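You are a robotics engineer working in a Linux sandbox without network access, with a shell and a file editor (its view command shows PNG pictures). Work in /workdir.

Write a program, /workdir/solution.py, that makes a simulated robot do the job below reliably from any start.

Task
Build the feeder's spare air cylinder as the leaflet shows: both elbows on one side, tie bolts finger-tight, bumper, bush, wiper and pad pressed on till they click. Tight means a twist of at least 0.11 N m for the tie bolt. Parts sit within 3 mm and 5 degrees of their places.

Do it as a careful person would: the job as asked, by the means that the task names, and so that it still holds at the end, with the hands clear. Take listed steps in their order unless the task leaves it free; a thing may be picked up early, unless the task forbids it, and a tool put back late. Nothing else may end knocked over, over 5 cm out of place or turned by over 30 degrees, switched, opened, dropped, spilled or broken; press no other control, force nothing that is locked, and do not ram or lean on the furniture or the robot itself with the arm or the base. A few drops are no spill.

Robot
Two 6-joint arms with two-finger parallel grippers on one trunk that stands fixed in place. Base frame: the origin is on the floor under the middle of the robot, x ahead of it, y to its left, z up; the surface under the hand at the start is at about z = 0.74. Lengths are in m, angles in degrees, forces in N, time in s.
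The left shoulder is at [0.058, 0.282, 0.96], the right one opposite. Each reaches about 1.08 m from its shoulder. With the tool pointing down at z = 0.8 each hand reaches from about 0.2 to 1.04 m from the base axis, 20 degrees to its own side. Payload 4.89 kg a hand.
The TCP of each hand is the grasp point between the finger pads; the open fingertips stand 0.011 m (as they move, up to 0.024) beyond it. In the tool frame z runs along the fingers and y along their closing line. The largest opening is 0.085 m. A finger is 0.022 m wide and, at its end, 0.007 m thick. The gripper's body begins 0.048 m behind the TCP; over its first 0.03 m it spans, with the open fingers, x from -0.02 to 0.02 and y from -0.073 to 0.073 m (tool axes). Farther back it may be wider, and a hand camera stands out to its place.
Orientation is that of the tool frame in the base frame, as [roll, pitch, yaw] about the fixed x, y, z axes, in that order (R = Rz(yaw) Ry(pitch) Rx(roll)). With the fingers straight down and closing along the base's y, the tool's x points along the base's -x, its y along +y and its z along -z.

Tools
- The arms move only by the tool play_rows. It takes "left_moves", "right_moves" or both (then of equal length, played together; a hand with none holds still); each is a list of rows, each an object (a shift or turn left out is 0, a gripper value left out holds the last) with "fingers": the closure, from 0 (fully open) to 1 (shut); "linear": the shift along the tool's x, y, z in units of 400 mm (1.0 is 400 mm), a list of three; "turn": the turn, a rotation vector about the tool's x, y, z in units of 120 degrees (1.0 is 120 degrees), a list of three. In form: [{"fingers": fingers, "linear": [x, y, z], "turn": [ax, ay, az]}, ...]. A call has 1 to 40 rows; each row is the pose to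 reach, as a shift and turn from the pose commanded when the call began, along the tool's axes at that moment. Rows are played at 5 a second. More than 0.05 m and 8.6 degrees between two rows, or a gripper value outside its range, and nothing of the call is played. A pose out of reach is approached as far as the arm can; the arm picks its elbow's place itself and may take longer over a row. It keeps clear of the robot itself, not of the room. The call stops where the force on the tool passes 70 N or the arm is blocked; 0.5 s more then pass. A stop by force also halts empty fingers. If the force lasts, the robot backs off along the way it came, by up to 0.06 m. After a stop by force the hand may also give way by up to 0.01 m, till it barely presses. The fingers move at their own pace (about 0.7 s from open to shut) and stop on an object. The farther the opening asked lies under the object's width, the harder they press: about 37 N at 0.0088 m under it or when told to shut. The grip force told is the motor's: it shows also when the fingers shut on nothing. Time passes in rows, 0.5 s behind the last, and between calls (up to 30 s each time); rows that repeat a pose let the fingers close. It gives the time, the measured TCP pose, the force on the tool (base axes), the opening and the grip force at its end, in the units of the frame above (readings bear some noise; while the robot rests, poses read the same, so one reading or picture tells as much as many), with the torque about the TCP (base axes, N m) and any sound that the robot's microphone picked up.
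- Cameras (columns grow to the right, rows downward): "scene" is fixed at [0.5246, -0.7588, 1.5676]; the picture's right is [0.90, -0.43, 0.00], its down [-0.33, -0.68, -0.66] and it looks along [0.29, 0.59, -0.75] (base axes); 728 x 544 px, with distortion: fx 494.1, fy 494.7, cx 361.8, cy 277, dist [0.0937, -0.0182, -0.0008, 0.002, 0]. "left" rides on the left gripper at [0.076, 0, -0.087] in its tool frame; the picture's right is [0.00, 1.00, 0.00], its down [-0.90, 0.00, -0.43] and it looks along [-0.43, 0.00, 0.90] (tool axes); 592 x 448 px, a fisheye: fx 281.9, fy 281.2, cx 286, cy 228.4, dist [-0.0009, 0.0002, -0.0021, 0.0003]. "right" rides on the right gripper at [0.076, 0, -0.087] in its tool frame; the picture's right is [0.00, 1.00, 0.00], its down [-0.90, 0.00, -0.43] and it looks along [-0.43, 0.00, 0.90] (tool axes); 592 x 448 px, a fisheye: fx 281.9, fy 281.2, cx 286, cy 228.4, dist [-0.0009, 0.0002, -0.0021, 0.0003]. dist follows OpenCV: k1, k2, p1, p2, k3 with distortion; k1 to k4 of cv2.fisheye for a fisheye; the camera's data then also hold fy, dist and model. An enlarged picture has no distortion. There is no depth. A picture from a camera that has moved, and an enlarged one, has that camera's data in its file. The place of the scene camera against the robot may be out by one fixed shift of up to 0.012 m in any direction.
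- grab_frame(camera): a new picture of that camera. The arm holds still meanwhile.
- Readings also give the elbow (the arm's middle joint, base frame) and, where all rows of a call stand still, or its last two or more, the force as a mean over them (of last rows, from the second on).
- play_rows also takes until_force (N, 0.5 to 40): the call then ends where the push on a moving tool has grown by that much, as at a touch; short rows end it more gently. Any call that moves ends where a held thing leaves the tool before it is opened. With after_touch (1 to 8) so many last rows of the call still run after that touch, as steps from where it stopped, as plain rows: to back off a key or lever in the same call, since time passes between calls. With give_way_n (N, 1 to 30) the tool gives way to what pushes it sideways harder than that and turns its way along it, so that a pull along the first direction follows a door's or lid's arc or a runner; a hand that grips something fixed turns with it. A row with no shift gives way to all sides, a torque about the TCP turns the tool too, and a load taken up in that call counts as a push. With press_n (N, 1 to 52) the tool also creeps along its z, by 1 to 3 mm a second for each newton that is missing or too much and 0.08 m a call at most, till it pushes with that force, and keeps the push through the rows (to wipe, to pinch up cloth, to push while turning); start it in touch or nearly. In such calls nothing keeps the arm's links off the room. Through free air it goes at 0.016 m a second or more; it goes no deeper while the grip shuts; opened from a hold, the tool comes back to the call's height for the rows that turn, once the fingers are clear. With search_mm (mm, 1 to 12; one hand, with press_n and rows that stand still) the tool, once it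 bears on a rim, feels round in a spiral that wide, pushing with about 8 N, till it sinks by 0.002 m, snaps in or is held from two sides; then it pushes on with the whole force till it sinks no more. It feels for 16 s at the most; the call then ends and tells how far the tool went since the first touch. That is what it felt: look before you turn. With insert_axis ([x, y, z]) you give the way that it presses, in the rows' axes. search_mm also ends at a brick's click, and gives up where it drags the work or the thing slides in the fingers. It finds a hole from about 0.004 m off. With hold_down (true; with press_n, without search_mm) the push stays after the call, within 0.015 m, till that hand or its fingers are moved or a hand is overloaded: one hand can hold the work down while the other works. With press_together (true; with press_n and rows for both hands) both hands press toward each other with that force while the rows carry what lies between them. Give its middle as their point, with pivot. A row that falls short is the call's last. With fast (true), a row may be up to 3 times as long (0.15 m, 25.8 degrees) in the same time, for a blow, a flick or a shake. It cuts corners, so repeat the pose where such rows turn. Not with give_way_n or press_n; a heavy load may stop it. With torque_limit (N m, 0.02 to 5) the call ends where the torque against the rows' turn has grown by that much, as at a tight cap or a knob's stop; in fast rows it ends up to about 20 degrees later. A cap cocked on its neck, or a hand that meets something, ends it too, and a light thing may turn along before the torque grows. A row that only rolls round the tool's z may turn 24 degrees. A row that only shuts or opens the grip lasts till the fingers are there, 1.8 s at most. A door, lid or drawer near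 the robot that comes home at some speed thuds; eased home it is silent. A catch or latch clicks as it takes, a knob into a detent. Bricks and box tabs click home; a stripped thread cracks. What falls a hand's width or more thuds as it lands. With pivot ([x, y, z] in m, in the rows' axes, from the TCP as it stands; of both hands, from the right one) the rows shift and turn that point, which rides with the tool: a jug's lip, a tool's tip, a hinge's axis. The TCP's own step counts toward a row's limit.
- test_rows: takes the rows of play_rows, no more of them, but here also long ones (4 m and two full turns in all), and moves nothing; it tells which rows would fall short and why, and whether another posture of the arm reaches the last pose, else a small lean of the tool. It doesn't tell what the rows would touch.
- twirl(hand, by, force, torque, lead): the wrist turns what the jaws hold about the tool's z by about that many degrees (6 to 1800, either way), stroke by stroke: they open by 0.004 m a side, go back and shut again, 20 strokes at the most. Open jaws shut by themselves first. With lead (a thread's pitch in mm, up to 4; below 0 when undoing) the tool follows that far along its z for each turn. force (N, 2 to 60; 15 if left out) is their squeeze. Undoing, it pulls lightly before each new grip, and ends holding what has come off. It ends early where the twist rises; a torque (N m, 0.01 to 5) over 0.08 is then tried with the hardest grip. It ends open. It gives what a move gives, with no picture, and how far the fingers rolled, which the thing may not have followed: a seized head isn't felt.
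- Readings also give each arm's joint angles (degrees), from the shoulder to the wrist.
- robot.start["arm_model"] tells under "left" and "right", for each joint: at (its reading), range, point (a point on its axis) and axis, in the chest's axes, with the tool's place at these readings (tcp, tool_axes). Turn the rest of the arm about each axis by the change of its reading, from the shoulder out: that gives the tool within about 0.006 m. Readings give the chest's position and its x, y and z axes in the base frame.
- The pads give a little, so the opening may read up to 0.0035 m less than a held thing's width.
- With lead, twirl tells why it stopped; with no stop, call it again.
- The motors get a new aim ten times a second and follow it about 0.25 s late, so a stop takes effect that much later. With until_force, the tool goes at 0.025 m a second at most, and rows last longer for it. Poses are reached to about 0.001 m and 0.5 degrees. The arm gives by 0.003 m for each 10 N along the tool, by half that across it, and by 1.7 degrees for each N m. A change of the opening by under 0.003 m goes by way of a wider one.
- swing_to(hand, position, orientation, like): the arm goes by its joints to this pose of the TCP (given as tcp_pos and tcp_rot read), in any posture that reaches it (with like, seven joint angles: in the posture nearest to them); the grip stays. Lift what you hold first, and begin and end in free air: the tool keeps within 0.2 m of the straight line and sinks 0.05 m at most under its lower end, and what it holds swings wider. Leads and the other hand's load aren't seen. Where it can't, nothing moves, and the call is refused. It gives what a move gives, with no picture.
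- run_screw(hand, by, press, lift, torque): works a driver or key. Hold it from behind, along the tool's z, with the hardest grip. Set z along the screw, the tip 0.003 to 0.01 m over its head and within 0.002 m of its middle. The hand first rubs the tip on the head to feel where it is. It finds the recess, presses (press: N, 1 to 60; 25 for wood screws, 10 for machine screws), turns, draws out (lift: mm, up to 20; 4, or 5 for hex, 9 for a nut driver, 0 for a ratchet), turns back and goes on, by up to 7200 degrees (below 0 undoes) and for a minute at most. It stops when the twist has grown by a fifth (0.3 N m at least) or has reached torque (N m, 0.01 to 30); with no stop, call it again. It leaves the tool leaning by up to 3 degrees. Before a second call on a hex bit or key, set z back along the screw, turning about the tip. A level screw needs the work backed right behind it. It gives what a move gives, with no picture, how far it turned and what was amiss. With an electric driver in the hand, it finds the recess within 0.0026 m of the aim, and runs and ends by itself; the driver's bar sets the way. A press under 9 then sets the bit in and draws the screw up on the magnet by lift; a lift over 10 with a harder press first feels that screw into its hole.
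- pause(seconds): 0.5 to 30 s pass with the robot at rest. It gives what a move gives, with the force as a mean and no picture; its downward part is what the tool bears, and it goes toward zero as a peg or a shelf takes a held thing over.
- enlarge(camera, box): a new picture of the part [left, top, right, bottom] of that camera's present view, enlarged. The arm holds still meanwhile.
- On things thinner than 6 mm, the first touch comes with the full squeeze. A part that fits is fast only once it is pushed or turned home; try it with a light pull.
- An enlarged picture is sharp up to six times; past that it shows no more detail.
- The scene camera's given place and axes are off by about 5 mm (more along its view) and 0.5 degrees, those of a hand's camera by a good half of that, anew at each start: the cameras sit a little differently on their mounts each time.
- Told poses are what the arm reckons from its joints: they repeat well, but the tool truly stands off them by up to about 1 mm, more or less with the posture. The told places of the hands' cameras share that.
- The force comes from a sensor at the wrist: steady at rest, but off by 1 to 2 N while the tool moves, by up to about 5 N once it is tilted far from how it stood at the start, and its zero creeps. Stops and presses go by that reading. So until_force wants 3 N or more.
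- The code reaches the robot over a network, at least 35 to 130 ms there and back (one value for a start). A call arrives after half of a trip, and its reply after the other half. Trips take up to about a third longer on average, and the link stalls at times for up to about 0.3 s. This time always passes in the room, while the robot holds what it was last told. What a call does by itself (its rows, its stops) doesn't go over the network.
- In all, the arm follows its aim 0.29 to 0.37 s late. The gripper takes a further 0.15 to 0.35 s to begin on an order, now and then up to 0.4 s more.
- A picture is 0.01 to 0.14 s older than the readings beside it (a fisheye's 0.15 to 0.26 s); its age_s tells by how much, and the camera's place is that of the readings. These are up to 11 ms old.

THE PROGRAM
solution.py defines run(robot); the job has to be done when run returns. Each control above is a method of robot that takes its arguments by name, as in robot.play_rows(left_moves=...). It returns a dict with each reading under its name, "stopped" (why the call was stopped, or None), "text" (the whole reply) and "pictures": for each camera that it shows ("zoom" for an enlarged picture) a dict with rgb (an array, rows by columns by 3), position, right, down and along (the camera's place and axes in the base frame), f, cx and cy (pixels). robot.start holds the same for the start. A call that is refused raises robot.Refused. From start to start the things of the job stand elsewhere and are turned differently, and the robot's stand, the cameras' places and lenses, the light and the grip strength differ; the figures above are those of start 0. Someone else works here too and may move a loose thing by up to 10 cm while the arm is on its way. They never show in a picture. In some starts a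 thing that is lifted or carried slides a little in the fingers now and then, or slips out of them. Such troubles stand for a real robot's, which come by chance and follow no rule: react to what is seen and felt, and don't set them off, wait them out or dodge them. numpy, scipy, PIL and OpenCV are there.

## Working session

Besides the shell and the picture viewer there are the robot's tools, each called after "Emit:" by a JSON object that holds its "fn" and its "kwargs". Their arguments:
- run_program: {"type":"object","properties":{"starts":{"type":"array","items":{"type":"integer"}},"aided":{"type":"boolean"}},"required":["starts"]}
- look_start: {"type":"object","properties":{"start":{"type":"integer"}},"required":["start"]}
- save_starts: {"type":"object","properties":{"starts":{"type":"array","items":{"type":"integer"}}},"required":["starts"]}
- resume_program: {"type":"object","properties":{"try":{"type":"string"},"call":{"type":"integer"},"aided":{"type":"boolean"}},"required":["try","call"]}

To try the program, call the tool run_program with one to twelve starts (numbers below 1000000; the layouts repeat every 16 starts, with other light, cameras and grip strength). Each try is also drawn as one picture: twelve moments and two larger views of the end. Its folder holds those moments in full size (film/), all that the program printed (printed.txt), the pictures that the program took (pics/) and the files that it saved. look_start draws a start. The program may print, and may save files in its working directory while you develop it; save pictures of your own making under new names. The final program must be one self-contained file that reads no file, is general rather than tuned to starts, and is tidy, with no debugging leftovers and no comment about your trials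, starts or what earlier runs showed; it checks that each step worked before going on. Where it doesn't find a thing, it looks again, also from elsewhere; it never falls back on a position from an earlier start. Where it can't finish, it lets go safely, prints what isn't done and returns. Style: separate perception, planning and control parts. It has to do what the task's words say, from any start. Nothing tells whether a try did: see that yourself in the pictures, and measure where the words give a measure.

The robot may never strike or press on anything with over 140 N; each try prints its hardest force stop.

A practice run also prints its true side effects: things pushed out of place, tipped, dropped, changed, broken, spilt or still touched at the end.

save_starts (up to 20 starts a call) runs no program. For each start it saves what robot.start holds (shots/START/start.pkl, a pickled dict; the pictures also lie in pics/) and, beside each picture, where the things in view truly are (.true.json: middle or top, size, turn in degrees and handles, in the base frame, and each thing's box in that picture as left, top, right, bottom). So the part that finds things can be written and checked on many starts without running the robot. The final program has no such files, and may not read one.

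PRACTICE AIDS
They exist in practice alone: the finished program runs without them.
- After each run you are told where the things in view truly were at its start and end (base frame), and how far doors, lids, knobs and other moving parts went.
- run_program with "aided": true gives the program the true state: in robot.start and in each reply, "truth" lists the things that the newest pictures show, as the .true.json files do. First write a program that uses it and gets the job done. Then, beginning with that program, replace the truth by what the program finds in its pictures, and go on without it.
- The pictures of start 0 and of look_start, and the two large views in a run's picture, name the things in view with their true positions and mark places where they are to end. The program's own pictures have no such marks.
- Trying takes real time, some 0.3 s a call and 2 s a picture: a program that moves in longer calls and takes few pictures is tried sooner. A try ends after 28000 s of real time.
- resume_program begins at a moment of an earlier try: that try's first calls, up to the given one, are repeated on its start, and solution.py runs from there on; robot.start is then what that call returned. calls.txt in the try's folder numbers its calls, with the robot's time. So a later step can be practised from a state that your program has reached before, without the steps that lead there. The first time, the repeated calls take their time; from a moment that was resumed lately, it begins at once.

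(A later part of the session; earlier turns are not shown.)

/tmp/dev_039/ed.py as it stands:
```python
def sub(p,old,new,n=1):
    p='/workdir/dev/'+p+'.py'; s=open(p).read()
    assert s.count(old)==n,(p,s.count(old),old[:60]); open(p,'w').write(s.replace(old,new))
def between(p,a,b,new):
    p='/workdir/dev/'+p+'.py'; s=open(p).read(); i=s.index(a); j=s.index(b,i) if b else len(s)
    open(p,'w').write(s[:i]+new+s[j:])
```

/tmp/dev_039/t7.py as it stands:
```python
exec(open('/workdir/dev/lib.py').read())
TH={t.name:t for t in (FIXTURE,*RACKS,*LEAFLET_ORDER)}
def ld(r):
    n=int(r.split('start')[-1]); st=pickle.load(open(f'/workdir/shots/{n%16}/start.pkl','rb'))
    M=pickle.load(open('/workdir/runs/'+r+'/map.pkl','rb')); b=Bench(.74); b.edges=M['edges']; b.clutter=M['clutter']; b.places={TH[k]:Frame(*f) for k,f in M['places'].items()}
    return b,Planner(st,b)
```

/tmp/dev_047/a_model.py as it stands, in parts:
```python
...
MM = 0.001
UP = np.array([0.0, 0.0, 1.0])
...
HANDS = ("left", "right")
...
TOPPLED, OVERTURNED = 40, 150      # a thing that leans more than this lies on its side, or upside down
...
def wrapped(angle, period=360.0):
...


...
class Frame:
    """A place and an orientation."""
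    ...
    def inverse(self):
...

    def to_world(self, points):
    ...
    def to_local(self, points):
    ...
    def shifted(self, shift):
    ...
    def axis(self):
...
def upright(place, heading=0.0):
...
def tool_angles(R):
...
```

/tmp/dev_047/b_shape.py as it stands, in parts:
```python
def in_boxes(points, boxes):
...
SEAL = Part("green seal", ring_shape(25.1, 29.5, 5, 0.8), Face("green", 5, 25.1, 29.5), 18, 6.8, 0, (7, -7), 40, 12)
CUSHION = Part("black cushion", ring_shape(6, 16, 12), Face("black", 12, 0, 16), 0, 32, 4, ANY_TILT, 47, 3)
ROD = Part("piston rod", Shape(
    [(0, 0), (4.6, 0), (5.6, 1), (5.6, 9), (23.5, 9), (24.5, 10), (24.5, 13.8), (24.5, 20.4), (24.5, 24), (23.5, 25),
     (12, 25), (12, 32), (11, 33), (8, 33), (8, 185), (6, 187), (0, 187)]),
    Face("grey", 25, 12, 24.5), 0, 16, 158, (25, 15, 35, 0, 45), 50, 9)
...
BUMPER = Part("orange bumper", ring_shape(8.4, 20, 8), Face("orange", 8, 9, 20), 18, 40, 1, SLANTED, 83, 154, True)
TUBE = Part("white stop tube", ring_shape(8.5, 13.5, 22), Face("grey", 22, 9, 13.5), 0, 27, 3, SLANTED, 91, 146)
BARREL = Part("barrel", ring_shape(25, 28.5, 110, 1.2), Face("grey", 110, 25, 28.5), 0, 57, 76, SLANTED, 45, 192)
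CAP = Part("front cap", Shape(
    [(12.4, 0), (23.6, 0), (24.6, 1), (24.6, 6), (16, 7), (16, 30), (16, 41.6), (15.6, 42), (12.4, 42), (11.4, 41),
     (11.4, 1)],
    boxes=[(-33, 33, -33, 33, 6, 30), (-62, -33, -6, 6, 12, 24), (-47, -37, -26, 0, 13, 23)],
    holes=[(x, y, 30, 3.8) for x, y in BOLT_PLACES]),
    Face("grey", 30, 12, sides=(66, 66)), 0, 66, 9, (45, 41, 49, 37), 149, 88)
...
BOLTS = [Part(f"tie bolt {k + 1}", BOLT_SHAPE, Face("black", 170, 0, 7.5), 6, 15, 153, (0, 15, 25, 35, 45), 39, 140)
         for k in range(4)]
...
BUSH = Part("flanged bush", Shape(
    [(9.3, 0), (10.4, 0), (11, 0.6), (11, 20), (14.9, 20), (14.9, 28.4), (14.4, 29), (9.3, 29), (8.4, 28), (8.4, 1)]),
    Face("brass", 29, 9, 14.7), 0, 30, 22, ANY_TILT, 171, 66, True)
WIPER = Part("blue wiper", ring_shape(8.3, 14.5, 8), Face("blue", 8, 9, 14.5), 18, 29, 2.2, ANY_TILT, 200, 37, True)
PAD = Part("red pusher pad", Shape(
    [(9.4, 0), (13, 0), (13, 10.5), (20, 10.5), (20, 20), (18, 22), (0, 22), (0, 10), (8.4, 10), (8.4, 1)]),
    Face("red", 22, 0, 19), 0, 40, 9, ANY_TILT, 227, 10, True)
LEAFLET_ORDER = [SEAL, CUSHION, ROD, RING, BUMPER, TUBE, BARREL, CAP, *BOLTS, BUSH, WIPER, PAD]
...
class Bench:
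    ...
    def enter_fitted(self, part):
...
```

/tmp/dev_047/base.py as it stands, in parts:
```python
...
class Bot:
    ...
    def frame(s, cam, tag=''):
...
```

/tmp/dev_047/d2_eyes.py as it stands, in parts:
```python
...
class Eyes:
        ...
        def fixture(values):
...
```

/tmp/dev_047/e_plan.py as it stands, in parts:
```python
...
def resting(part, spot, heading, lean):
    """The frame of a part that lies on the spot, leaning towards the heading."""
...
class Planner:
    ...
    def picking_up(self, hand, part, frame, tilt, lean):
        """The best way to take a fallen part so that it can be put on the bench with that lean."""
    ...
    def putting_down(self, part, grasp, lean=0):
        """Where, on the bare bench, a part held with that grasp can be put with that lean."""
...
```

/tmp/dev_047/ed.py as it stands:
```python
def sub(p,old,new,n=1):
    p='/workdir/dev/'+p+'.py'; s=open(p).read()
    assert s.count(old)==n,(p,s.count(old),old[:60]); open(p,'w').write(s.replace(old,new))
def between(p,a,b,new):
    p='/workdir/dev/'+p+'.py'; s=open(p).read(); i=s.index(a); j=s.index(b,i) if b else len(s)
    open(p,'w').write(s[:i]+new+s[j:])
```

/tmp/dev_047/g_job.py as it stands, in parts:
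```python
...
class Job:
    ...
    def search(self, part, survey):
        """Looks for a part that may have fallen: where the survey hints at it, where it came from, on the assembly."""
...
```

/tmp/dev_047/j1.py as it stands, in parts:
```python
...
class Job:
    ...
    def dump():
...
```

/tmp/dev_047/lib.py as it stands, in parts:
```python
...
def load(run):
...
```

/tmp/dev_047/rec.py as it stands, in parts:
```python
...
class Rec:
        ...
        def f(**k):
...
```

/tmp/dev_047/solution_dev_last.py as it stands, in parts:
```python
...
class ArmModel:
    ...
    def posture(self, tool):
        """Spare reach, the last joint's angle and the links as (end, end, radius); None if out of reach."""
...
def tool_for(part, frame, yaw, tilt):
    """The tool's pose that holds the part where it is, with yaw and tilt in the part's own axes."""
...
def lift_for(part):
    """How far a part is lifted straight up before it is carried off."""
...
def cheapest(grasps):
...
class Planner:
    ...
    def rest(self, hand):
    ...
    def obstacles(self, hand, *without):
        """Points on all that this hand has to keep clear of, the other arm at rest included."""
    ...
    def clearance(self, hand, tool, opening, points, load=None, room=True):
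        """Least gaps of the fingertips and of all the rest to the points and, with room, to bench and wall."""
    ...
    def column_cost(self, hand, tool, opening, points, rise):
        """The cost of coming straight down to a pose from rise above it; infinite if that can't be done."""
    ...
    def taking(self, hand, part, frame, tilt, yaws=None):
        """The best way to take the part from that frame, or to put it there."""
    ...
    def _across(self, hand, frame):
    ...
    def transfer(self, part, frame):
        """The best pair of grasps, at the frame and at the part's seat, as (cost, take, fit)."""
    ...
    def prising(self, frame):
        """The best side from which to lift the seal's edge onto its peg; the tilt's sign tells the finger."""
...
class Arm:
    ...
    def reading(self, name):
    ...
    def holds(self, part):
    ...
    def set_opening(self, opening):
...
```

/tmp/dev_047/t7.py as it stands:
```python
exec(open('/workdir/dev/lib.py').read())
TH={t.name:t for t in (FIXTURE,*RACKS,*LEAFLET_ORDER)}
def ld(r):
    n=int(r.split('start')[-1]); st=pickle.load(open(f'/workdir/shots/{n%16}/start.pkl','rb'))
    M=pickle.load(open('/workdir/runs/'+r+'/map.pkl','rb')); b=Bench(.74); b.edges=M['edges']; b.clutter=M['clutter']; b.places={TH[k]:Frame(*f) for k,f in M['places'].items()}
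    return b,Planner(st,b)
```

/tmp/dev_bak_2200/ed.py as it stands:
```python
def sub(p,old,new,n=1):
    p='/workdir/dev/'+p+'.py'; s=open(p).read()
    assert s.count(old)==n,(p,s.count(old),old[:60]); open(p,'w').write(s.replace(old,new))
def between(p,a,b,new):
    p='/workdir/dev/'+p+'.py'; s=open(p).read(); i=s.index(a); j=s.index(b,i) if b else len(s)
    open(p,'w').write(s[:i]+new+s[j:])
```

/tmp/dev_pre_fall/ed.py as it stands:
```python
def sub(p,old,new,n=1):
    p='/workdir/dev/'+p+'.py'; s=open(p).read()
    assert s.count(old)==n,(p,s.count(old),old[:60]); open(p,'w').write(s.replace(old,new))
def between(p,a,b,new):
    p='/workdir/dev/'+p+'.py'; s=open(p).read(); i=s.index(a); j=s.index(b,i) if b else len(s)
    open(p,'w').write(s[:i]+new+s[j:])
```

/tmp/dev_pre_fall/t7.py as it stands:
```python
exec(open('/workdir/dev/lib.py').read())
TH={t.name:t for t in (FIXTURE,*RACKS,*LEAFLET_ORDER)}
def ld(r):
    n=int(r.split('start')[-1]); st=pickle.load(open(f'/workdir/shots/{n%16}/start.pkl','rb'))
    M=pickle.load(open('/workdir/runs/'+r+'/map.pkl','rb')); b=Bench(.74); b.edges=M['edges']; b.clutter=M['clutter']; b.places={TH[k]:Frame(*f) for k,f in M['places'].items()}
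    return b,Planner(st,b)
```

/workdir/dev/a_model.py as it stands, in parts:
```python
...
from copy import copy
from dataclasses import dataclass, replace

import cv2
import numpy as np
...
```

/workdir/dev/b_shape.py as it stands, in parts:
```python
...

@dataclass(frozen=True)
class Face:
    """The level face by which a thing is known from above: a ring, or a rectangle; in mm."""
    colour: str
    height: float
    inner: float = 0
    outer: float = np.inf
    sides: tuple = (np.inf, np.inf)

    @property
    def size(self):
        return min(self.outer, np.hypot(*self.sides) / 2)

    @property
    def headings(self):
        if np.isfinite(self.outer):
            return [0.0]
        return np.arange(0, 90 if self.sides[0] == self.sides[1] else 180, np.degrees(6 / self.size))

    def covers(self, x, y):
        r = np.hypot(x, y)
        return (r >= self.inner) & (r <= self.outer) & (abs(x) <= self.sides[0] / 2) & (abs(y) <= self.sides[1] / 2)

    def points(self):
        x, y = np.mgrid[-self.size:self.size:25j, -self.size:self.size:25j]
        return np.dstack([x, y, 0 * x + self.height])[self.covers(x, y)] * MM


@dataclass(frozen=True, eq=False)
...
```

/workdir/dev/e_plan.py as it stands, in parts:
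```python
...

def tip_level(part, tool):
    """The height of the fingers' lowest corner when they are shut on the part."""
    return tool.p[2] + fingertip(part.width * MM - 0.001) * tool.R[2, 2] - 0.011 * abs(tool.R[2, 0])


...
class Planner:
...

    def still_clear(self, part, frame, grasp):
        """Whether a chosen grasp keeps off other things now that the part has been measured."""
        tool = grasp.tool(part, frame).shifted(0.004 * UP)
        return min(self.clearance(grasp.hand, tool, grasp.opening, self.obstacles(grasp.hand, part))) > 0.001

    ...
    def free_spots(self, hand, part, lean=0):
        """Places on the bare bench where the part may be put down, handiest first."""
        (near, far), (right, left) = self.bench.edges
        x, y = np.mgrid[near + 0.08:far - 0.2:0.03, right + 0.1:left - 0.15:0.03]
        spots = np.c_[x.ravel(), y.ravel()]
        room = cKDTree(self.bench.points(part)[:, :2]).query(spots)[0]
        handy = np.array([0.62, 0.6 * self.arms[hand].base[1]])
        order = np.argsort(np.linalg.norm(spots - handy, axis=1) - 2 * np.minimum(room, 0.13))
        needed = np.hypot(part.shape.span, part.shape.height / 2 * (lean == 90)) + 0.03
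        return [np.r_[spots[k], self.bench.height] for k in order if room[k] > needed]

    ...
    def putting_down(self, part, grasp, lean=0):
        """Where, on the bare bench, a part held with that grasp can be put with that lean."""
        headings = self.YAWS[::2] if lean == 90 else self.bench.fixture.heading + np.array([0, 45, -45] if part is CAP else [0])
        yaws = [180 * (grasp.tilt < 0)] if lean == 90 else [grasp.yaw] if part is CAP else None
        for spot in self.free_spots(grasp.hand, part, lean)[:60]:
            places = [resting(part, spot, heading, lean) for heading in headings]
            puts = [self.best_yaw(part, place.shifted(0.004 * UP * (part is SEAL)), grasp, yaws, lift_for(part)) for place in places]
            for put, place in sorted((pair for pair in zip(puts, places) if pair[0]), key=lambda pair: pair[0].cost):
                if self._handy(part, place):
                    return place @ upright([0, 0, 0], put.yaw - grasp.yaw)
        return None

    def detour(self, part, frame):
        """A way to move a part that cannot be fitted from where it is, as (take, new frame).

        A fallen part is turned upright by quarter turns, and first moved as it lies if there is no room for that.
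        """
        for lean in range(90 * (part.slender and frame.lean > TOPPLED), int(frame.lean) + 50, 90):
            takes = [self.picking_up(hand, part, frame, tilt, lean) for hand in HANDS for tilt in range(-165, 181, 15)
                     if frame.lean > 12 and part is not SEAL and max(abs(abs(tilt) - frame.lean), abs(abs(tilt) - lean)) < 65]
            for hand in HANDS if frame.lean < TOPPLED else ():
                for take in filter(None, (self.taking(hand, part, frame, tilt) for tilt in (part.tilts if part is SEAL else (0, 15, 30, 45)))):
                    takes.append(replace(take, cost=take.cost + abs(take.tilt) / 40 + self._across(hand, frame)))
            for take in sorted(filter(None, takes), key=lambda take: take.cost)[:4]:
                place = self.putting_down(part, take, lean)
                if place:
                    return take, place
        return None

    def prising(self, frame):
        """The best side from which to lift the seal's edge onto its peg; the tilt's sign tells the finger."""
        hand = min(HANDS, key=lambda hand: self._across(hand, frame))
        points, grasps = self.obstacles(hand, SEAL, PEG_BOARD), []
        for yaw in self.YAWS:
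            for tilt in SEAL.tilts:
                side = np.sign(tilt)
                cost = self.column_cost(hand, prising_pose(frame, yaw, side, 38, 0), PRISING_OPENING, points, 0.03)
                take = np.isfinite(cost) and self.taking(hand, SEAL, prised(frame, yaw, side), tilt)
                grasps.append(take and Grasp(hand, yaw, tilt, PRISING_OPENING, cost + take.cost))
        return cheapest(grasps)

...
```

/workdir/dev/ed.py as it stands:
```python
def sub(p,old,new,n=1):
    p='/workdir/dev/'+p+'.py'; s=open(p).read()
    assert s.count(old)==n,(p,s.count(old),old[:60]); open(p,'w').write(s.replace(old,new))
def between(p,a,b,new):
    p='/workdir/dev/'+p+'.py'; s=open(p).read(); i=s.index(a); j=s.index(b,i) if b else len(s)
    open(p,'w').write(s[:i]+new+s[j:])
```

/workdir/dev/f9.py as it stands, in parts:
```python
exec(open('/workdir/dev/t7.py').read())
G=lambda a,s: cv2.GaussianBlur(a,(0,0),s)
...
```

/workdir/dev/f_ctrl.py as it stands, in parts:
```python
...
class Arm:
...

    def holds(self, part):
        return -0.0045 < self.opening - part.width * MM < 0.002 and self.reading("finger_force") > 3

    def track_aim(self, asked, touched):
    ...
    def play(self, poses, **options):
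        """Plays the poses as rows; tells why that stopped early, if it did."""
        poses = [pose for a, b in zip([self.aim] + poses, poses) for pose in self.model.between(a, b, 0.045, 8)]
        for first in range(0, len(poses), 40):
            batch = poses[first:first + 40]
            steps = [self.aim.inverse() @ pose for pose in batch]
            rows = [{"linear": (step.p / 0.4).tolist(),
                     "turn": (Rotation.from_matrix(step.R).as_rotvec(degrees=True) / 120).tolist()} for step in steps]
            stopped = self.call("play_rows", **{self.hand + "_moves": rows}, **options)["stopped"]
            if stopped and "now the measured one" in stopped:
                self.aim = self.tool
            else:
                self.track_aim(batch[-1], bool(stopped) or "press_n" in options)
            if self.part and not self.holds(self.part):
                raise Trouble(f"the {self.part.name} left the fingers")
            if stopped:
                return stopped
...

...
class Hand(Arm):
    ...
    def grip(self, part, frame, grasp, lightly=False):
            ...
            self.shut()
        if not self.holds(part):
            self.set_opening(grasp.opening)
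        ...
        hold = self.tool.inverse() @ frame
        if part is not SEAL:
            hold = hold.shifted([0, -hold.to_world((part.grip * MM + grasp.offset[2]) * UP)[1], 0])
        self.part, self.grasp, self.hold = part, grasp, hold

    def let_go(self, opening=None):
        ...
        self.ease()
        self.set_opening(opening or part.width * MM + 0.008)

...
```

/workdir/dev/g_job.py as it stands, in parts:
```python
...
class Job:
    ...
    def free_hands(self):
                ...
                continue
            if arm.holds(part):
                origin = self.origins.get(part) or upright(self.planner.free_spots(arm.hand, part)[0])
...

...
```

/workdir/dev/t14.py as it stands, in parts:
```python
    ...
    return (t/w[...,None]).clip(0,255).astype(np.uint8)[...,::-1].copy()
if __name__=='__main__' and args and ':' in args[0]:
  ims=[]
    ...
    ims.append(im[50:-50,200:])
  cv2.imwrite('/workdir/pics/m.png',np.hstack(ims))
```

```bash
cd /workdir; cat > /tmp/e.py <<'EOF'
exec(open('/workdir/dev/ed.py').read())
sub('e_plan','''def tip_level(part, tool):''','''@dataclass(frozen=True)
class Pinch(Grasp):
    """A makeshift hold that serves only to move a fallen part as it lies; pose is the tool's, in the part's axes."""
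    pose: Frame = None

    def tool(self, part, frame):
        return frame @ self.pose


def pinch_places(shape, frame, floor):
    """Where a lying shape can be pinched, across a wall or endways, as (frame under the fingertips, width, cost)."""
    heading, balance = np.degrees(np.arctan2(frame.axis[1], frame.axis[0])), shape.skin[:, 2].mean()
    for radius, low, high in shape.walls:
        for along in np.linspace(low, high, int((high - low) / 0.012) + 3)[1:-1]:
            x, y, z = frame.to_world(along * UP)
            if abs(along - balance) < 0.06:
                yield upright([x, y, max(z - 0.006, floor)], heading), 2 * radius, ((along - balance) / 0.04) ** 2
    heart = upright(frame.to_world(shape.heart), heading + 90)
    _, ends, heights = heart.to_local(frame.to_world(shape.skin)).T
    for height in np.arange(heights.min() + 0.004, heights.max() - 0.002, 0.0002):
        low, high = np.percentile(ends[heights > height - 0.0016], [0, 100])
        if high - low < 0.045:
            for beside in (0, -0.4, 0.4):
                yield heart @ upright([beside * shape.radius, (low + high) / 2, height]), high - low, 1 + abs(beside)
            break


def tip_level(part, tool):''')
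sub('e_plan','''    def still_clear(self''','''    def pinching(self, hand, part, frame):
        """The best pinch at each place on a lying part; None where there is no room for one."""
        points = self.obstacles(hand)
        for place, width, handicap in pinch_places(part.shape, frame, self.bench.height + 0.002):
            pinches, opening = [], width + 0.008
            for yaw, tilt in product((0, 180), range(-45, 61, 15)):
                tool = tool_for(replace(part, width=width / MM, grip=0), place, yaw, tilt)
                cost = handicap + abs(tilt) / 40 + self.column_cost(hand, tool, opening, points, lift_for(part))
                pinches.append(Pinch(hand, 0, 0, opening, cost + self._across(hand, frame), pose=frame.inverse() @ tool))
            yield cheapest(pinches)

    def still_clear(self''')
sub('a_model','from dataclasses import dataclass, replace\n','from dataclasses import dataclass, replace\nfrom itertools import product\n')
sub('e_plan','''(lean == 90)) + 0.03''','''(TOPPLED < lean < OVERTURNED)) + 0.03''')
sub('e_plan','''        headings = self.YAWS[::2] if lean == 90 else self.bench.fixture.heading + np.array([0, 45, -45] if part is CAP else [0])
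        yaws = [180 * (grasp.tilt < 0)] if lean == 90 else [grasp.yaw] if part is CAP else None
''','''        lying = TOPPLED < lean < OVERTURNED
        headings = self.YAWS[::2] if lying else self.bench.fixture.heading + np.array([0, 45, -45] if part is CAP else [0])
        yaws = [180 * (grasp.tilt < 0)] if lying else [grasp.yaw] if part is CAP else None
''')
between('e_plan','    def detour(self','    def prising(self','''    def _moves(self, part, frame):
        """Ways to move a part over the bench, as (grasps to choose from, lean at which it is put down).

        A fallen part is turned upright by quarter turns, and first moved as it lies if there is no room for that.
        """
        for lean in range(90 * (part.slender and frame.lean > TOPPLED), int(frame.lean) + 50, 90):
            takes = [self.picking_up(hand, part, frame, tilt, lean) for hand in HANDS for tilt in range(-165, 181, 15)
                     if frame.lean > 12 and part is not SEAL and max(abs(abs(tilt) - frame.lean), abs(abs(tilt) - lean)) < 65]
            for hand in HANDS if frame.lean < TOPPLED else ():
                for take in filter(None, (self.taking(hand, part, frame, tilt) for tilt in (part.tilts if part is SEAL else (0, 15, 30, 45)))):
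                    takes.append(replace(take, cost=take.cost + abs(take.tilt) / 40 + self._across(hand, frame)))
            yield takes, lean
        if TOPPLED < frame.lean < OVERTURNED and part is not SEAL:
            yield [pinch for hand in HANDS for pinch in self.pinching(hand, part, frame)], frame.lean

    def detour(self, part, frame):
        """A way to move a part that cannot be fitted from where it is, as (take, new frame)."""
        for takes, lean in self._moves(part, frame):
            for take in sorted(filter(None, takes), key=lambda take: take.cost)[:4]:
                place = self.putting_down(part, take, lean)
                if place:
                    return take, place
        return None

''')
EOF
python3 /tmp/e.py
cat > dev/f11.py <<'EOF'
# replay stored no-room cases
exec(open('/workdir/dev/t7.py').read())
F=[f for n in sys.argv[1:] for f in pickle.load(open(n,'rb'))]; ok=0
for r,name,p,R in F:
    b,P=ld(r); part=TH[name]; f=Frame(p,R)
    for q in LEAFLET_ORDER[:LEAFLET_ORDER.index(part)]: b.enter_fitted(q)
    b.places[part]=f; t=time.time(); d=P.detour(part,f); ok+=bool(d)
    s=''
    if d:
        tool=d[0].tool(part,f); s=f"{d[0].hand[0]} open {d[0].opening*1000:.0f} cost {d[0].cost:.1f} tilt {tool_angles(tool.R)[1]:.0f} endways {abs(tool.R[:,1]@f.axis)>.5} at {f.to_local(tool.to_world(.02*UP))[2]*1000:.0f}"
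    else: s='NONE pinches '+str(sum(bool(x) for h in HANDS for x in P.pinching(h,part,f)) if 40<f.lean<150 else '-')
    print(r[-2:],name,round(f.lean),f.to_world(part.shape.heart)[:2].round(3).tolist(),s,round(time.time()-t),flush=True)
print(ok,len(F))
EOF
export OMP_NUM_THREADS=1; (python3 dev/f11.py /tmp/f6_11.pkl > /tmp/a.txt 2>&1 &); python3 dev/f11.py /tmp/f6_12.pkl; sleep 15; cat /tmp/a.txt
```

```text
54 piston rod 96 [0.736, -0.178] r open 24 cost 0.9 tilt -0 endways False at 66 6
46 red pusher pad 56 [0.923, -0.099] r open 44 cost 2.0 tilt 15 endways True at 8 1
75 tie bolt 1 88 [0.847, -0.177] r open 14 cost 1.1 tilt -0 endways False at 123 3
63 tie bolt 4 88 [0.953, -0.197] NONE pinches 0 1
46 red pusher pad 56 [0.907, -0.089] r open 44 cost 2.0 tilt 15 endways True at 8 1
46 tie bolt 1 88 [0.798, -0.232] r open 14 cost 0.9 tilt -0 endways False at 82 4
63 tie bolt 3 88 [0.959, -0.391] r open 14 cost 1.6 tilt -0 endways False at 123 2
63 red pusher pad 180 [1.02, -0.123] NONE pinches - 2
49 tie bolt 1 88 [0.969, -0.004] NONE pinches 0 1
63 red pusher pad 56 [1.021, -0.128] NONE pinches 0 1
54 white stop tube 90 [0.751, 0.066] l open 30 cost 3.2 tilt 15 endways True at 11 3
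63 flanged bush 79 [1.04, -0.169] NONE pinches 0 0
45 red pusher pad 56 [0.697, -0.264] r open 44 cost 2.2 tilt -15 endways True at 8 1
58 tie bolt 1 88 [0.686, 0.053] l open 14 cost 0.7 tilt -0 endways False at 103 7
63 tie bolt 3 88 [0.919, -0.077] NONE pinches 0 3
9 15
45 tie bolt 1 88 [0.669, -0.156] r open 14 cost 1.3 tilt 15 endways False at 97 6
45 tie bolt 2 88 [0.536, 0.078] r open 14 cost 1.0 tilt 15 endways False at 107 9
55 flanged bush 180 [0.979, -0.325] NONE pinches - 3
75 tie bolt 1 88 [0.835, 0.04] l open 49 cost 2.8 tilt 30 endways True at 150 3
44 tie bolt 4 88 [0.859, -0.273] r open 14 cost 0.6 tilt -0 endways False at 103 3
57 barrel 90 [0.895, -0.275] r open 65 cost 0.8 tilt -0 endways False at 50 2
45 red pusher pad 56 [0.937, -0.123] r open 44 cost 2.1 tilt 15 endways True at 8 1
45 tie bolt 1 88 [0.752, -0.036] l open 14 cost 1.0 tilt -15 endways False at 99 5
46 tie bolt 1 88 [0.967, -0.081] r open 14 cost 1.8 tilt 15 endways False at 107 2
48 piston rod 96 [0.937, 0.032] l open 50 cost 5.1 tilt 30 endways True at 21 1
58 tie bolt 3 88 [0.714, -0.181] r open 14 cost 1.6 tilt -15 endways False at 87 4
54 piston rod 96 [0.958, 0.301] l open 24 cost 4.1 tilt 15 endways False at 91 1
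57 tie bolt 3 88 [0.696, -0.193] r open 14 cost 0.7 tilt -0 endways False at 103 5
55 tie bolt 2 88 [1.033, -0.179] r open 49 cost 3.7 tilt 30 endways True at 150 1
57 tie bolt 4 88 [0.838, 0.034] l open 14 cost 1.1 tilt -0 endways False at 82 5
14 15
```

```bash
cd /workdir; cat > /tmp/e.py <<'EOF'
exec(open('/workdir/dev/ed.py').read())
sub('e_plan','''        low, high = np.percentile(ends[heights > height - 0.0016], [0, 100])
        if high - low < 0.045:
''','''        if np.ptp(ends[heights > height - 0.0016]) < min(2 * shape.bulk, 0.07):
            low, high = np.percentile(ends[heights > height + MM], [0, 100])
''')
EOF
python3 /tmp/e.py; ls runs/045_start111/*.pkl runs/047_start122/*.pkl; grep -h "EXAMINE red\|DETOUR red" runs/045_start111/trace.txt | head -4
cat > dev/f12.py <<'EOF'
# real no-room cases
exec(open('/workdir/dev/t7.py').read())
def real(r,name,k):
    b,P=ld(r); M=pickle.load(open(sorted(glob.glob(f'/workdir/runs/{r}/map?*.pkl'))[-k],'rb')); part=TH[name]
    b.edges=M['edges']; b.clutter=M['clutter']; b.places={TH[k]:Frame(*f) for k,f in M['places'].items()}
    for q in LEAFLET_ORDER[:LEAFLET_ORDER.index(part)]: b.enter_fitted(q)
    import re
    l=[x for x in open(f'/workdir/runs/{r}/trace.txt') if 'DETOUR '+name in x][-1]
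    mid=np.array(eval(re.search(r'mid=(\[.*?\])',l)[1])); lean=float(re.search(r'lean=(\S+)',l)[1]); head=float(re.search(r'head=(\S+)',l)[1])
    f=resting(part,np.r_[mid[:2],.74],head+180*(lean>90),lean); b.places[part]=f
    return b,P,part,f
if __name__=='__main__':
  for a in (('045_start111','red pusher pad',1),('047_start122','piston rod',1)):
    b,P,part,f=real(*a)
    for h in HANDS:
        for g in P.pinching(h,part,f):
            if g: tool=g.tool(part,f); print(a[0],f"{h[0]} open {g.opening*1000:.0f} cost {g.cost:.1f} angles {tool_angles(tool.R).round()} endways {abs(tool.R[:,1]@f.axis)>.5} at {f.to_local(tool.to_world(.02*UP))[2]*1000:.0f}")
    print(a,f.to_world(part.shape.heart),f.axis,P.detour(part,f) is not None, part.shape.skin[:,2].mean())
EOF
python3 dev/f12.py
```

```text
runs/045_start111/log.pkl
runs/045_start111/map.pkl
runs/045_start111/map2.pkl
runs/045_start111/map3.pkl
runs/045_start111/map4.pkl
runs/045_start111/map5.pkl
runs/045_start111/map6.pkl
runs/045_start111/map7.pkl
runs/045_start111/map8.pkl
runs/047_start122/log.pkl
runs/047_start122/map.pkl
runs/047_start122/map2.pkl
runs/047_start122/map3.pkl
runs/047_start122/map4.pkl
runs/047_start122/map5.pkl
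runs/047_start122/map6.pkl
runs/047_start122/map7.pkl
runs/047_start122/map8.pkl
## [1251] EXAMINE red pusher pad [1.136, -0.413, 0.751] mid=[1.134, -0.41, 0.76] lean=89 head=122
## [1251] DETOUR red pusher pad mid=[1.134, -0.41, 0.76] lean=89 head=122 -> None
## [1286] EXAMINE red pusher pad [1.135, -0.408, 0.751] mid=[1.134, -0.41, 0.759] lean=90 head=122
## [1286] DETOUR red pusher pad mid=[1.134, -0.41, 0.759] lean=90 head=122 -> None
('045_start111', 'red pusher pad', 1) [ 1.134 -0.41   0.76 ] [-0.53   0.848  0.017] False 0.012440677966101694
047_start122 l open 57 cost 6.3 angles [-100.  -15.    0.] endways False at 12
047_start122 l open 57 cost 5.9 angles [-100.  -15.    0.] endways False at 17
047_start122 l open 24 cost 4.5 angles [-100.  -45.    0.] endways False at 39
047_start122 l open 24 cost 1.8 angles [-100.  -15.    0.] endways False at 50
047_start122 l open 24 cost 0.8 angles [-100.   -0.    0.] endways False at 66
047_start122 l open 24 cost 0.8 angles [-100.   -0.    0.] endways False at 77
047_start122 l open 24 cost 2.5 angles [-100.   30.    0.] endways False at 104
047_start122 l open 24 cost 2.2 angles [-100.   15.    0.] endways False at 113
047_start122 l open 24 cost 3.1 angles [-100.   -0.    0.] endways False at 120
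047_start122 l open 32 cost 6.6 angles [-10. -15.  -0.] endways True at 21
047_start122 l open 32 cost 5.7 angles [-10.  15.   0.] endways True at 21
047_start122 l open 32 cost 5.7 angles [-10. -15.  -0.] endways True at 21
047_start122 r open 57 cost 6.9 angles [80. 15.  0.] endways False at 12
047_start122 r open 57 cost 6.4 angles [80. 15.  0.] endways False at 17
047_start122 r open 24 cost 5.3 angles [80. 45.  0.] endways False at 39
047_start122 r open 24 cost 2.4 angles [80. 15.  0.] endways False at 50
047_start122 r open 24 cost 1.3 angles [80. -0.  0.] endways False at 66
047_start122 r open 24 cost 1.3 angles [80. -0.  0.] endways False at 77
047_start122 r open 24 cost 2.9 angles [ 80. -30.   0.] endways False at 104
047_start122 r open 24 cost 2.7 angles [ 80. -15.   0.] endways False at 113
047_start122 r open 24 cost 3.6 angles [80. -0.  0.] endways False at 120
047_start122 r open 32 cost 7.2 angles [-10. -15.  -0.] endways True at 21
047_start122 r open 32 cost 6.4 angles [-10.  15.   0.] endways True at 21
047_start122 r open 32 cost 6.4 angles [-10. -15.  -0.] endways True at 21
('047_start122', 'piston rod', 1) [0.662 0.103 0.765] [-0.173 -0.981 -0.087] True 0.06777845659163986
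```

```bash
cd /workdir; cat > /tmp/v.py <<'EOF'
__name__='x'
exec(open('/workdir/dev/f12.py').read())
b,P,part,f=real('045_start111','red pusher pad',1)
img=np.full((600,600,3),255,np.uint8); c=f.to_world(part.shape.heart)
def px(p): return np.c_[300-(p[:,1]-c[1])*1500,300-(p[:,0]-c[0])*1500].astype(int)
for q,p in zip(px(b.points(part)),b.points(part)): cv2.circle(img,tuple(map(int,q)),2,(0,0,int(min(255,(p[2]-.74)*1500))),-1)
for q in px(f.to_world(part.shape.skin)): cv2.circle(img,tuple(map(int,q)),1,(255,0,0),-1)
L=load('045_start111'); ls=[l for n,l in L.items() if 1268<n<1287]
ims=[cv2.resize(cv2.imdecode(l['jpg'],1)[...,::-1],(300,300)) for l in ls[:4]]
s=[l for n,l in L.items() if 1251<n<1268 and l['cam']=='right'][1]; s=cv2.resize(cv2.imdecode(s['jpg'],1)[...,::-1],(792,600))
cv2.imwrite('pics/m.png',np.hstack([img,np.vstack([np.hstack(ims[:2]),np.hstack(ims[-2:])]),s]))
pts=P.obstacles('right')
for place,w,h in pinch_places(part.shape,f,.742):
    print(round(w*1000),[(y,t,np.round(np.array(P.clearance('right',tool_for(replace(part,width=w/MM,grip=0),place,y,t),w+.008,pts))*1000).tolist()) for y in (0,180) for t in range(-45,61,15) if P.arms['right'].posture(tool_for(replace(part,width=w/MM,grip=0),place,y,t))])
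EOF
rm -f pics/m.png; python3 /tmp/v.py
```

```text
Traceback (most recent call last):
  File "/tmp/v.py", line 10, in <module>
    s=[l for n,l in L.items() if 1251<n<1268 and l['cam']=='right'][1]; s=cv2.resize(cv2.imdecode(s['jpg'],1)[...,::-1],(792,600))
      ~~~~~~~~~~~~~~~~~~~~~~~~~~~~~~~~~~~~~~~~~~~~~~~~~~~~~~~~~~~~~^^^
IndexError: list index out of range
```

View /workdir/pics/m.png

```text
The path /workdir/pics/m.png does not exist. Please provide a valid path.
```

```bash
cd /workdir; sed -i "s/if 1251<n<1268 and l\['cam'\]=='right'\]\[1\]/if 1251<n<1275 and l['cam']=='right'][1]/; s/1268<n<1287/1273<n<1287/" /tmp/v.py; rm -f pics/m.png; python3 /tmp/v.py
```

```text
26 []
40 []
22 []
22 []
22 []
```

View /workdir/pics/m.png

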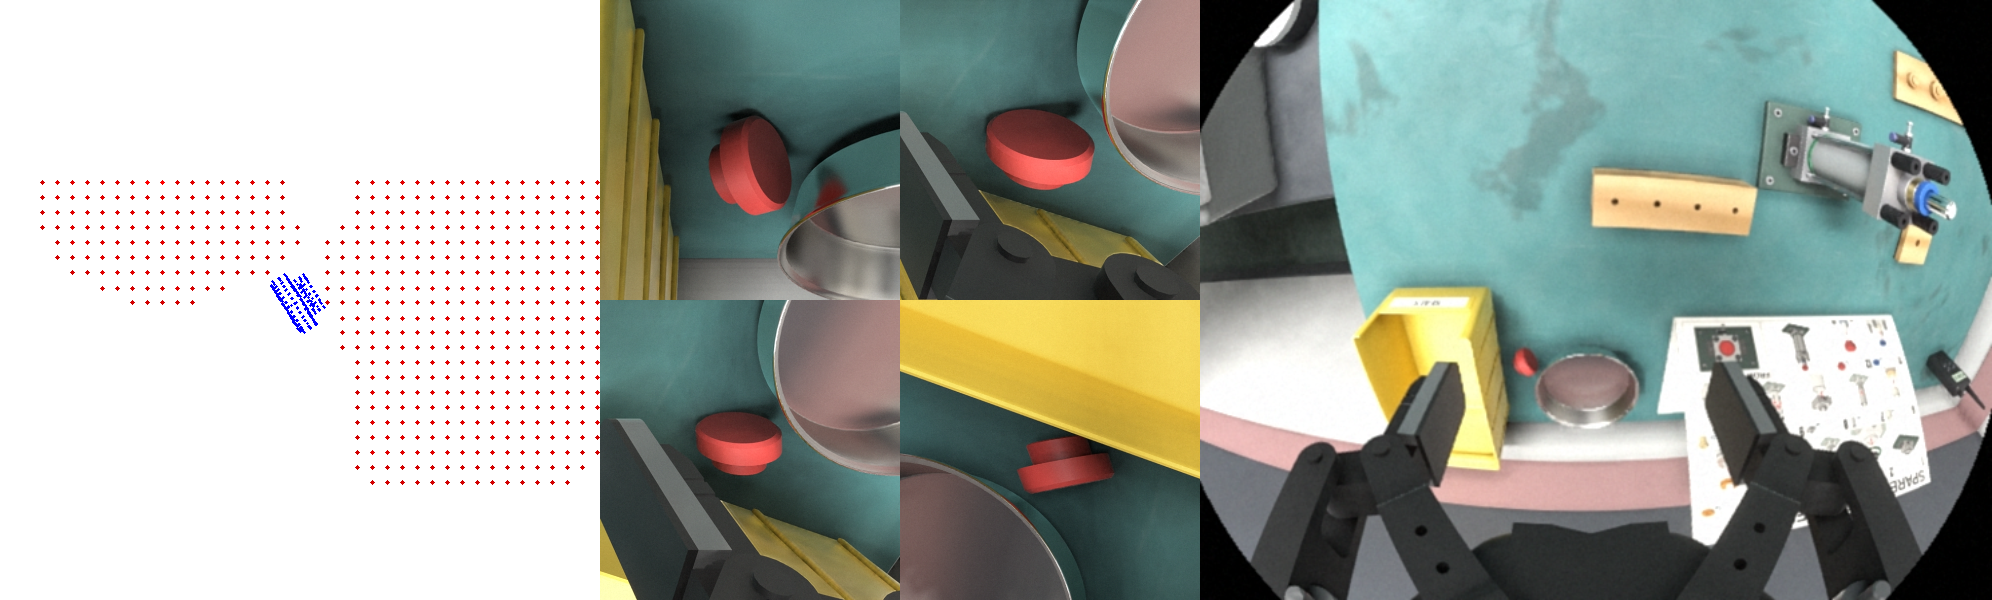

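```bash
cd /workdir; cat > /tmp/e.py <<'EOF'
exec(open('/workdir/dev/ed.py').read())
sub('e_plan','''        return frame @ self.pose
''','''        return frame @ upright([0, 0, 0], self.yaw) @ self.pose
''')
sub('e_plan','''        """The best pinch at each place on a lying part; None where there is no room for one."""
        points = self.obstacles(hand)
''','''        """The best pinch at each place on a fallen part; None where there is no room for one."""
        points, yaws = self.obstacles(hand), (0, 180) if frame.lean < 170 or part is CAP else self.YAWS
''')
sub('e_plan','product((0, 180), range(-45, 61, 15))','product(yaws, range(-45, 61, 15))')
sub('e_plan','''        if TOPPLED < frame.lean < OVERTURNED and part is not SEAL:
            yield [pinch for hand in HANDS for pinch in self.pinching(hand, part, frame)], frame.lean
''','''        if frame.lean > TOPPLED and part is not SEAL:
            squat = part.shape.height < 1.5 * part.shape.radius and frame.lean < OVERTURNED
            pinches = [pinch for hand in HANDS for pinch in self.pinching(hand, part, frame)]
            yield pinches, frame.lean if squat else 90 * (1 + (frame.lean > OVERTURNED))
''')
sub('e_plan','''    heading, balance = np.degrees(np.arctan2(frame.axis[1], frame.axis[0])), shape.skin[:, 2].mean()
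''','''    heading = np.degrees(np.arctan2(frame.axis[1], frame.axis[0])) if frame.lean < 170 else frame.heading
    balance = shape.skin[:, 2].mean()
''')
sub('e_plan','Where a lying shape can be','Where a fallen shape can be')
sub('f_ctrl','''    def holds(self, part):
        return -0.0045 < self.opening - part.width * MM < 0.002 and self.reading("finger_force") > 3
''','''    def holds(self, part, grasp=None):
        """Whether the fingers are shut on the part; in a pinch it may have turned between them."""
        least, most = (2, grasp.opening / MM - 2) if isinstance(grasp, Pinch) else (part.width - 4.5, part.width + 2)
        return least < self.opening / MM < most and self.reading("finger_force") > 3
''')
sub('f_ctrl','not self.holds(self.part):','not self.holds(self.part, self.grasp):')
sub('f_ctrl','if not self.holds(part):','if not self.holds(part, grasp):')
sub('f_ctrl','''        if part is not SEAL:
            hold =''','''        if part is not SEAL and not isinstance(grasp, Pinch):
            hold =''')
sub('f_ctrl','''        self.set_opening(opening or part.width * MM + 0.008)''','''        self.set_opening(opening or (self.grasp.opening if isinstance(self.grasp, Pinch) else part.width * MM + 0.008))''')
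sub('g_job','if arm.holds(part):','if arm.holds(part, arm.grasp):')
EOF
python3 /tmp/e.py
cat > dev/f13.py <<'EOF'
# fallen poses that have rolled against something
exec(open('/workdir/dev/t7.py').read())
rng=np.random.default_rng(int(sys.argv[1])); T=time.time(); runs=sorted(r.split('/')[-1] for r in glob.glob('/workdir/runs/04[57]_*'))
CASES=[(BOLTS[0],88),(BOLTS[3],88),(ROD,96),(TUBE,90),(BARREL,90),(BUSH,79),(PAD,56),(PAD,90),(CUSHION,90),(CUSHION,0),(BUMPER,0),(WIPER,0),(PAD,180)]
F=[]; N={}; 
while time.time()-T<float(sys.argv[2]):
  for part,lean in CASES:
    r=runs[rng.integers(len(runs))]; b,P=ld(r)
    if part not in b.places: continue
    o=b.places[part].p
    for p in LEAFLET_ORDER[:LEAFLET_ORDER.index(part)]: b.enter_fitted(p)
    tree=cKDTree(b.points(part))
    gap=lambda f: tree.query(f.to_world(part.shape.skin))[0].min()
    flat=cKDTree(b.points(part)[:,:2])
    while 1:
        c=o+(b.fixture.p-o)*rng.uniform(0,1)+np.r_[rng.normal(0,.05,2),0]; c[2]=.74
        f=resting(part,c,rng.uniform(0,360),lean)
        if flat.query(f.to_world(part.shape.skin)[:,:2])[0].min()<.005: continue
        d=f.R[:,1]*rng.choice([-1,1])*.002
        for k in range(70):
            f=f.shifted(d)
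            if flat.query(f.to_world(part.shape.skin)[:,:2])[0].min()<.0025: break
        if k<69 and in_boxes(f.p[:2],[b.edges]): break
    b.places[part]=f; n=N.setdefault((part.name,lean),[0,0,0])
    if P.transfer(part,f)[1]: n[0]+=1; continue
    d=P.detour(part,f)
    if d: n[isinstance(d[0],Pinch)]+=1; continue
    n[2]+=1; w=f.to_world(part.shape.heart)
    near=min(((np.linalg.norm((fr.to_world(t.shape.skin)-w)[:,:2],axis=1).min(),t.name) for t,fr in b.places.items() if t is not part))
    print(r[-3:],part.name,lean,w[:2].round(3).tolist(),'head',round(f.heading),'near',round(near[0]*1000),near[1],'clutter',round(np.linalg.norm((b.clutter-w)[:,:2],axis=1).min()*1000),flush=True)
    F.append((r,part.name,f.p,f.R))
pickle.dump(F,open(f'/tmp/f13_{sys.argv[1]}.pkl','wb')); print(N)
EOF
export OMP_NUM_THREADS=1; (python3 dev/f13.py 1 300 > /tmp/a.txt 2>&1 &); python3 dev/f13.py 2 300; sleep 40; cat /tmp/a.txt
```

```text
100 barrel 90 [0.985, 0.088] head -135 near 116 piston stand clutter 35
101 flanged bush 79 [0.702, -0.088] head -139 near 19 bolt holder clutter 192
113 red pusher pad 90 [0.876, -0.198] head -108 near 22 bolt holder clutter 180
103 flanged bush 79 [0.975, -0.2] head -79 near 15 bolt holder clutter 87
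119 red pusher pad 56 [0.881, -0.231] head -157 near 19 bolt holder clutter 182
101 black cushion 90 [0.877, -0.012] head -45 near 77 bolt holder clutter 18
111 blue wiper 0 [0.899, 0.026] head -32 near 16 fixture clutter 173
100 white stop tube 90 [0.768, 0.224] head -160 near 18 peg board clutter 252
105 flanged bush 79 [1.064, -0.256] head 57 near 224 bolt holder clutter 20
110 flanged bush 79 [0.78, -0.118] head -43 near 22 bolt holder clutter 202
119 flanged bush 79 [1.036, -0.082] head -37 near 105 bolt holder clutter 18
117 red pusher pad 180 [0.76, 0.029] head 14 near 21 bolt holder clutter 136
107 tie bolt 4 88 [0.913, -0.388] head 35 near 121 bolt holder clutter 44
103 flanged bush 79 [0.978, -0.229] head 145 near 21 bolt holder clutter 88
{('tie bolt 1', 88): [5, 2, 0], ('tie bolt 4', 88): [3, 3, 1], ('piston rod', 96): [3, 4, 0], ('white stop tube', 90): [2, 4, 1], ('barrel', 90): [4, 2, 1], ('flanged bush', 79): [1, 0, 6], ('red pusher pad', 56): [2, 4, 1], ('red pusher pad', 90): [4, 2, 1], ('black cushion', 90): [6, 0, 1], ('black cushion', 0): [7, 0, 0], ('orange bumper', 0): [7, 0, 0], ('blue wiper', 0): [6, 0, 1], ('red pusher pad', 180): [6, 0, 1]}
111 tie bolt 1 88 [1.051, -0.173] head -75 near 90 flanged bush clutter 12
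112 flanged bush 79 [0.84, -0.28] head -130 near 19 bolt holder clutter 212
101 red pusher pad 56 [0.797, -0.11] head -153 near 22 bolt holder clutter 97
103 flanged bush 79 [0.871, -0.139] head -3 near 16 fixture clutter 191
101 red pusher pad 56 [0.773, 0.02] head -76 near 22 bolt holder clutter 121
100 white stop tube 90 [1.001, -0.091] head -117 near 80 bolt holder clutter 19
119 flanged bush 79 [1.042, -0.166] head -72 near 77 bolt holder clutter 20
101 red pusher pad 90 [0.81, -0.039] head 5 near 17 bolt holder clutter 85
100 tie bolt 1 88 [0.874, -0.037] head 131 near 48 fixture clutter 146
110 flanged bush 79 [0.953, 0.02] head -39 near 124 fixture clutter 21
123 red pusher pad 90 [0.696, -0.149] head -108 near 22 bolt holder clutter 168
118 black cushion 90 [0.796, -0.044] head -139 near 13 bolt holder clutter 126
113 barrel 90 [0.761, -0.215] head -72 near 35 bolt holder clutter 253
103 flanged bush 79 [0.975, -0.212] head 71 near 16 bolt holder clutter 88
100 black cushion 0 [0.898, -0.068] head -152 near 18 bolt holder clutter 122
112 flanged bush 79 [1.064, -0.404] head -105 near 272 bolt holder clutter 20
{('tie bolt 1', 88): [3, 1, 2], ('tie bolt 4', 88): [2, 4, 0], ('piston rod', 96): [4, 2, 0], ('white stop tube', 90): [3, 2, 1], ('barrel', 90): [2, 3, 1], ('flanged bush', 79): [0, 0, 6], ('red pusher pad', 56): [3, 1, 2], ('red pusher pad', 90): [2, 2, 2], ('black cushion', 90): [4, 1, 1], ('black cushion', 0): [5, 0, 1], ('orange bumper', 0): [6, 0, 0], ('blue wiper', 0): [6, 0, 0], ('red pusher pad', 180): [6, 0, 0]}
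```

```bash
cd /workdir; cat > /tmp/e.py <<'EOF'
exec(open('/workdir/dev/ed.py').read())
between('e_plan','def pinch_places(','def tip_level(','''def pinch_places(part, frame, floor):
    """Where a fallen part can be pinched, as (frame under the fingertips, width, cost).

    That is across one of its walls, or over its stout portion with the fingertips above all the rest.
    """
    shape, skin = part.shape, frame.to_world(part.shape.skin)
    heading = np.degrees(np.arctan2(frame.axis[1], frame.axis[0])) if frame.lean < 170 else frame.heading
    for radius, low, high in shape.walls:
        for along in np.linspace(low, high, int((high - low) / 0.012) + 3)[1:-1]:
            (x, y, z), lever = frame.to_world(along * UP), along - shape.skin[:, 2].mean()
            if abs(lever) < 0.06:
                yield upright([x, y, max(z - 0.006, floor)], heading), 2 * radius, (lever / 0.04) ** 2
    for turn in [90] if part.slender else range(0, 180, 90 if part is CAP else 15):
        heart = upright(frame.to_world(shape.heart), heading + turn)
        _, across, heights = heart.to_local(skin).T
        levels = [level for level in np.arange(heights.min() + 0.004, heights.max() - 0.0025, 0.0002)
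                  if np.ptp(across[heights > level - 0.0016]) < min(2.02 * shape.bulk, 0.07)]
        for rank, level in enumerate(levels[:90:30]):
            low, high = np.percentile(across[heights > level + 0.0025], [0, 100])
            if part.slender or high - low > np.ptp(across[heights > level]) - MM:
                for beside in (0, -0.4, 0.4):
                    cost = 1 + abs(beside) + 0.4 * rank + abs(wrapped(turn, 90)) / 30
                    yield heart @ upright([beside * shape.radius, (low + high) / 2, level]), high - low, cost


''')
sub('e_plan','pinch_places(part.shape, frame,','pinch_places(part, frame,')
sub('e_plan','''        points, yaws = self.obstacles(hand), (0, 180) if frame.lean < 170 or part is CAP else self.YAWS
''','''        points = self.obstacles(hand)
''')
sub('e_plan','product(yaws, range(-45, 61, 15))','product((0, 180), range(-45, 61, 15))')
EOF
python3 /tmp/e.py; sed -i 's/endways {abs(tool.R\[:,1\]@f.axis)>.5}/angle {angle_between(tool.R[:,1],f.axis*[1,1,0]):.0f}/' dev/f11.py
export OMP_NUM_THREADS=1; (python3 dev/f11.py /tmp/f13_1.pkl > /tmp/a.txt 2>&1 &); python3 dev/f11.py /tmp/f13_2.pkl; sleep 30; cat /tmp/a.txt
```

```text
00 barrel 90 [0.985, 0.088] NONE pinches 0 1
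01 flanged bush 79 [0.702, -0.088] r open 45 cost 4.0 tilt 30 angle 150 at 16 29
13 red pusher pad 90 [0.876, -0.198] r open 45 cost 5.1 tilt -0 angle 135 at 7 10
03 flanged bush 79 [0.975, -0.2] NONE pinches 0 7
19 red pusher pad 56 [0.881, -0.231] r open 48 cost 3.5 tilt 30 angle 120 at 10 7
01 black cushion 90 [0.877, -0.012] r open 41 cost 4.0 tilt 15 angle 120 at 4 10
11 blue wiper 0 [0.899, 0.026] NONE pinches - 5
00 white stop tube 90 [0.768, 0.224] l open 30 cost 2.0 tilt -0 angle 180 at 11 14
05 flanged bush 79 [1.064, -0.256] r open 42 cost 3.7 tilt 45 angle 15 at 16 5
10 flanged bush 79 [0.78, -0.118] r open 45 cost 3.5 tilt 30 angle 150 at 16 16
19 flanged bush 79 [1.036, -0.082] r open 45 cost 9.1 tilt 30 angle 150 at 17 2
17 red pusher pad 180 [0.76, 0.029] l open 34 cost 5.0 tilt -45 angle 90 at -5 47
07 tie bolt 4 88 [0.913, -0.388] NONE pinches 0 2
03 flanged bush 79 [0.978, -0.229] NONE pinches 0 8
9 14
11 tie bolt 1 88 [1.051, -0.173] NONE pinches 0 0
12 flanged bush 79 [0.84, -0.28] r open 41 cost 3.9 tilt -15 angle 165 at 16 9
01 red pusher pad 56 [0.797, -0.11] r open 46 cost 4.1 tilt -15 angle 135 at 6 12
03 flanged bush 79 [0.871, -0.139] r open 37 cost 4.0 tilt -0 angle 105 at 22 19
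01 red pusher pad 56 [0.773, 0.02] l open 48 cost 4.2 tilt -45 angle 120 at 14 33
00 white stop tube 90 [1.001, -0.091] NONE pinches 0 6
19 flanged bush 79 [1.042, -0.166] r open 41 cost 4.5 tilt 30 angle 165 at 17 2
01 red pusher pad 90 [0.81, -0.039] r open 49 cost 4.6 tilt -15 angle 75 at 14 20
00 tie bolt 1 88 [0.874, -0.037] NONE pinches 0 6
10 flanged bush 79 [0.953, 0.02] r open 45 cost 5.4 tilt 45 angle 150 at 16 6
23 red pusher pad 90 [0.696, -0.149] r open 47 cost 4.8 tilt -0 angle 60 at 5 38
18 black cushion 90 [0.796, -0.044] r open 41 cost 4.5 tilt 15 angle 120 at 8 17
13 barrel 90 [0.761, -0.215] NONE pinches 0 7
03 flanged bush 79 [0.975, -0.212] NONE pinches 0 7
00 black cushion 0 [0.898, -0.068] NONE pinches - 4
12 flanged bush 79 [1.064, -0.404] NONE pinches 0 4
9 16
```

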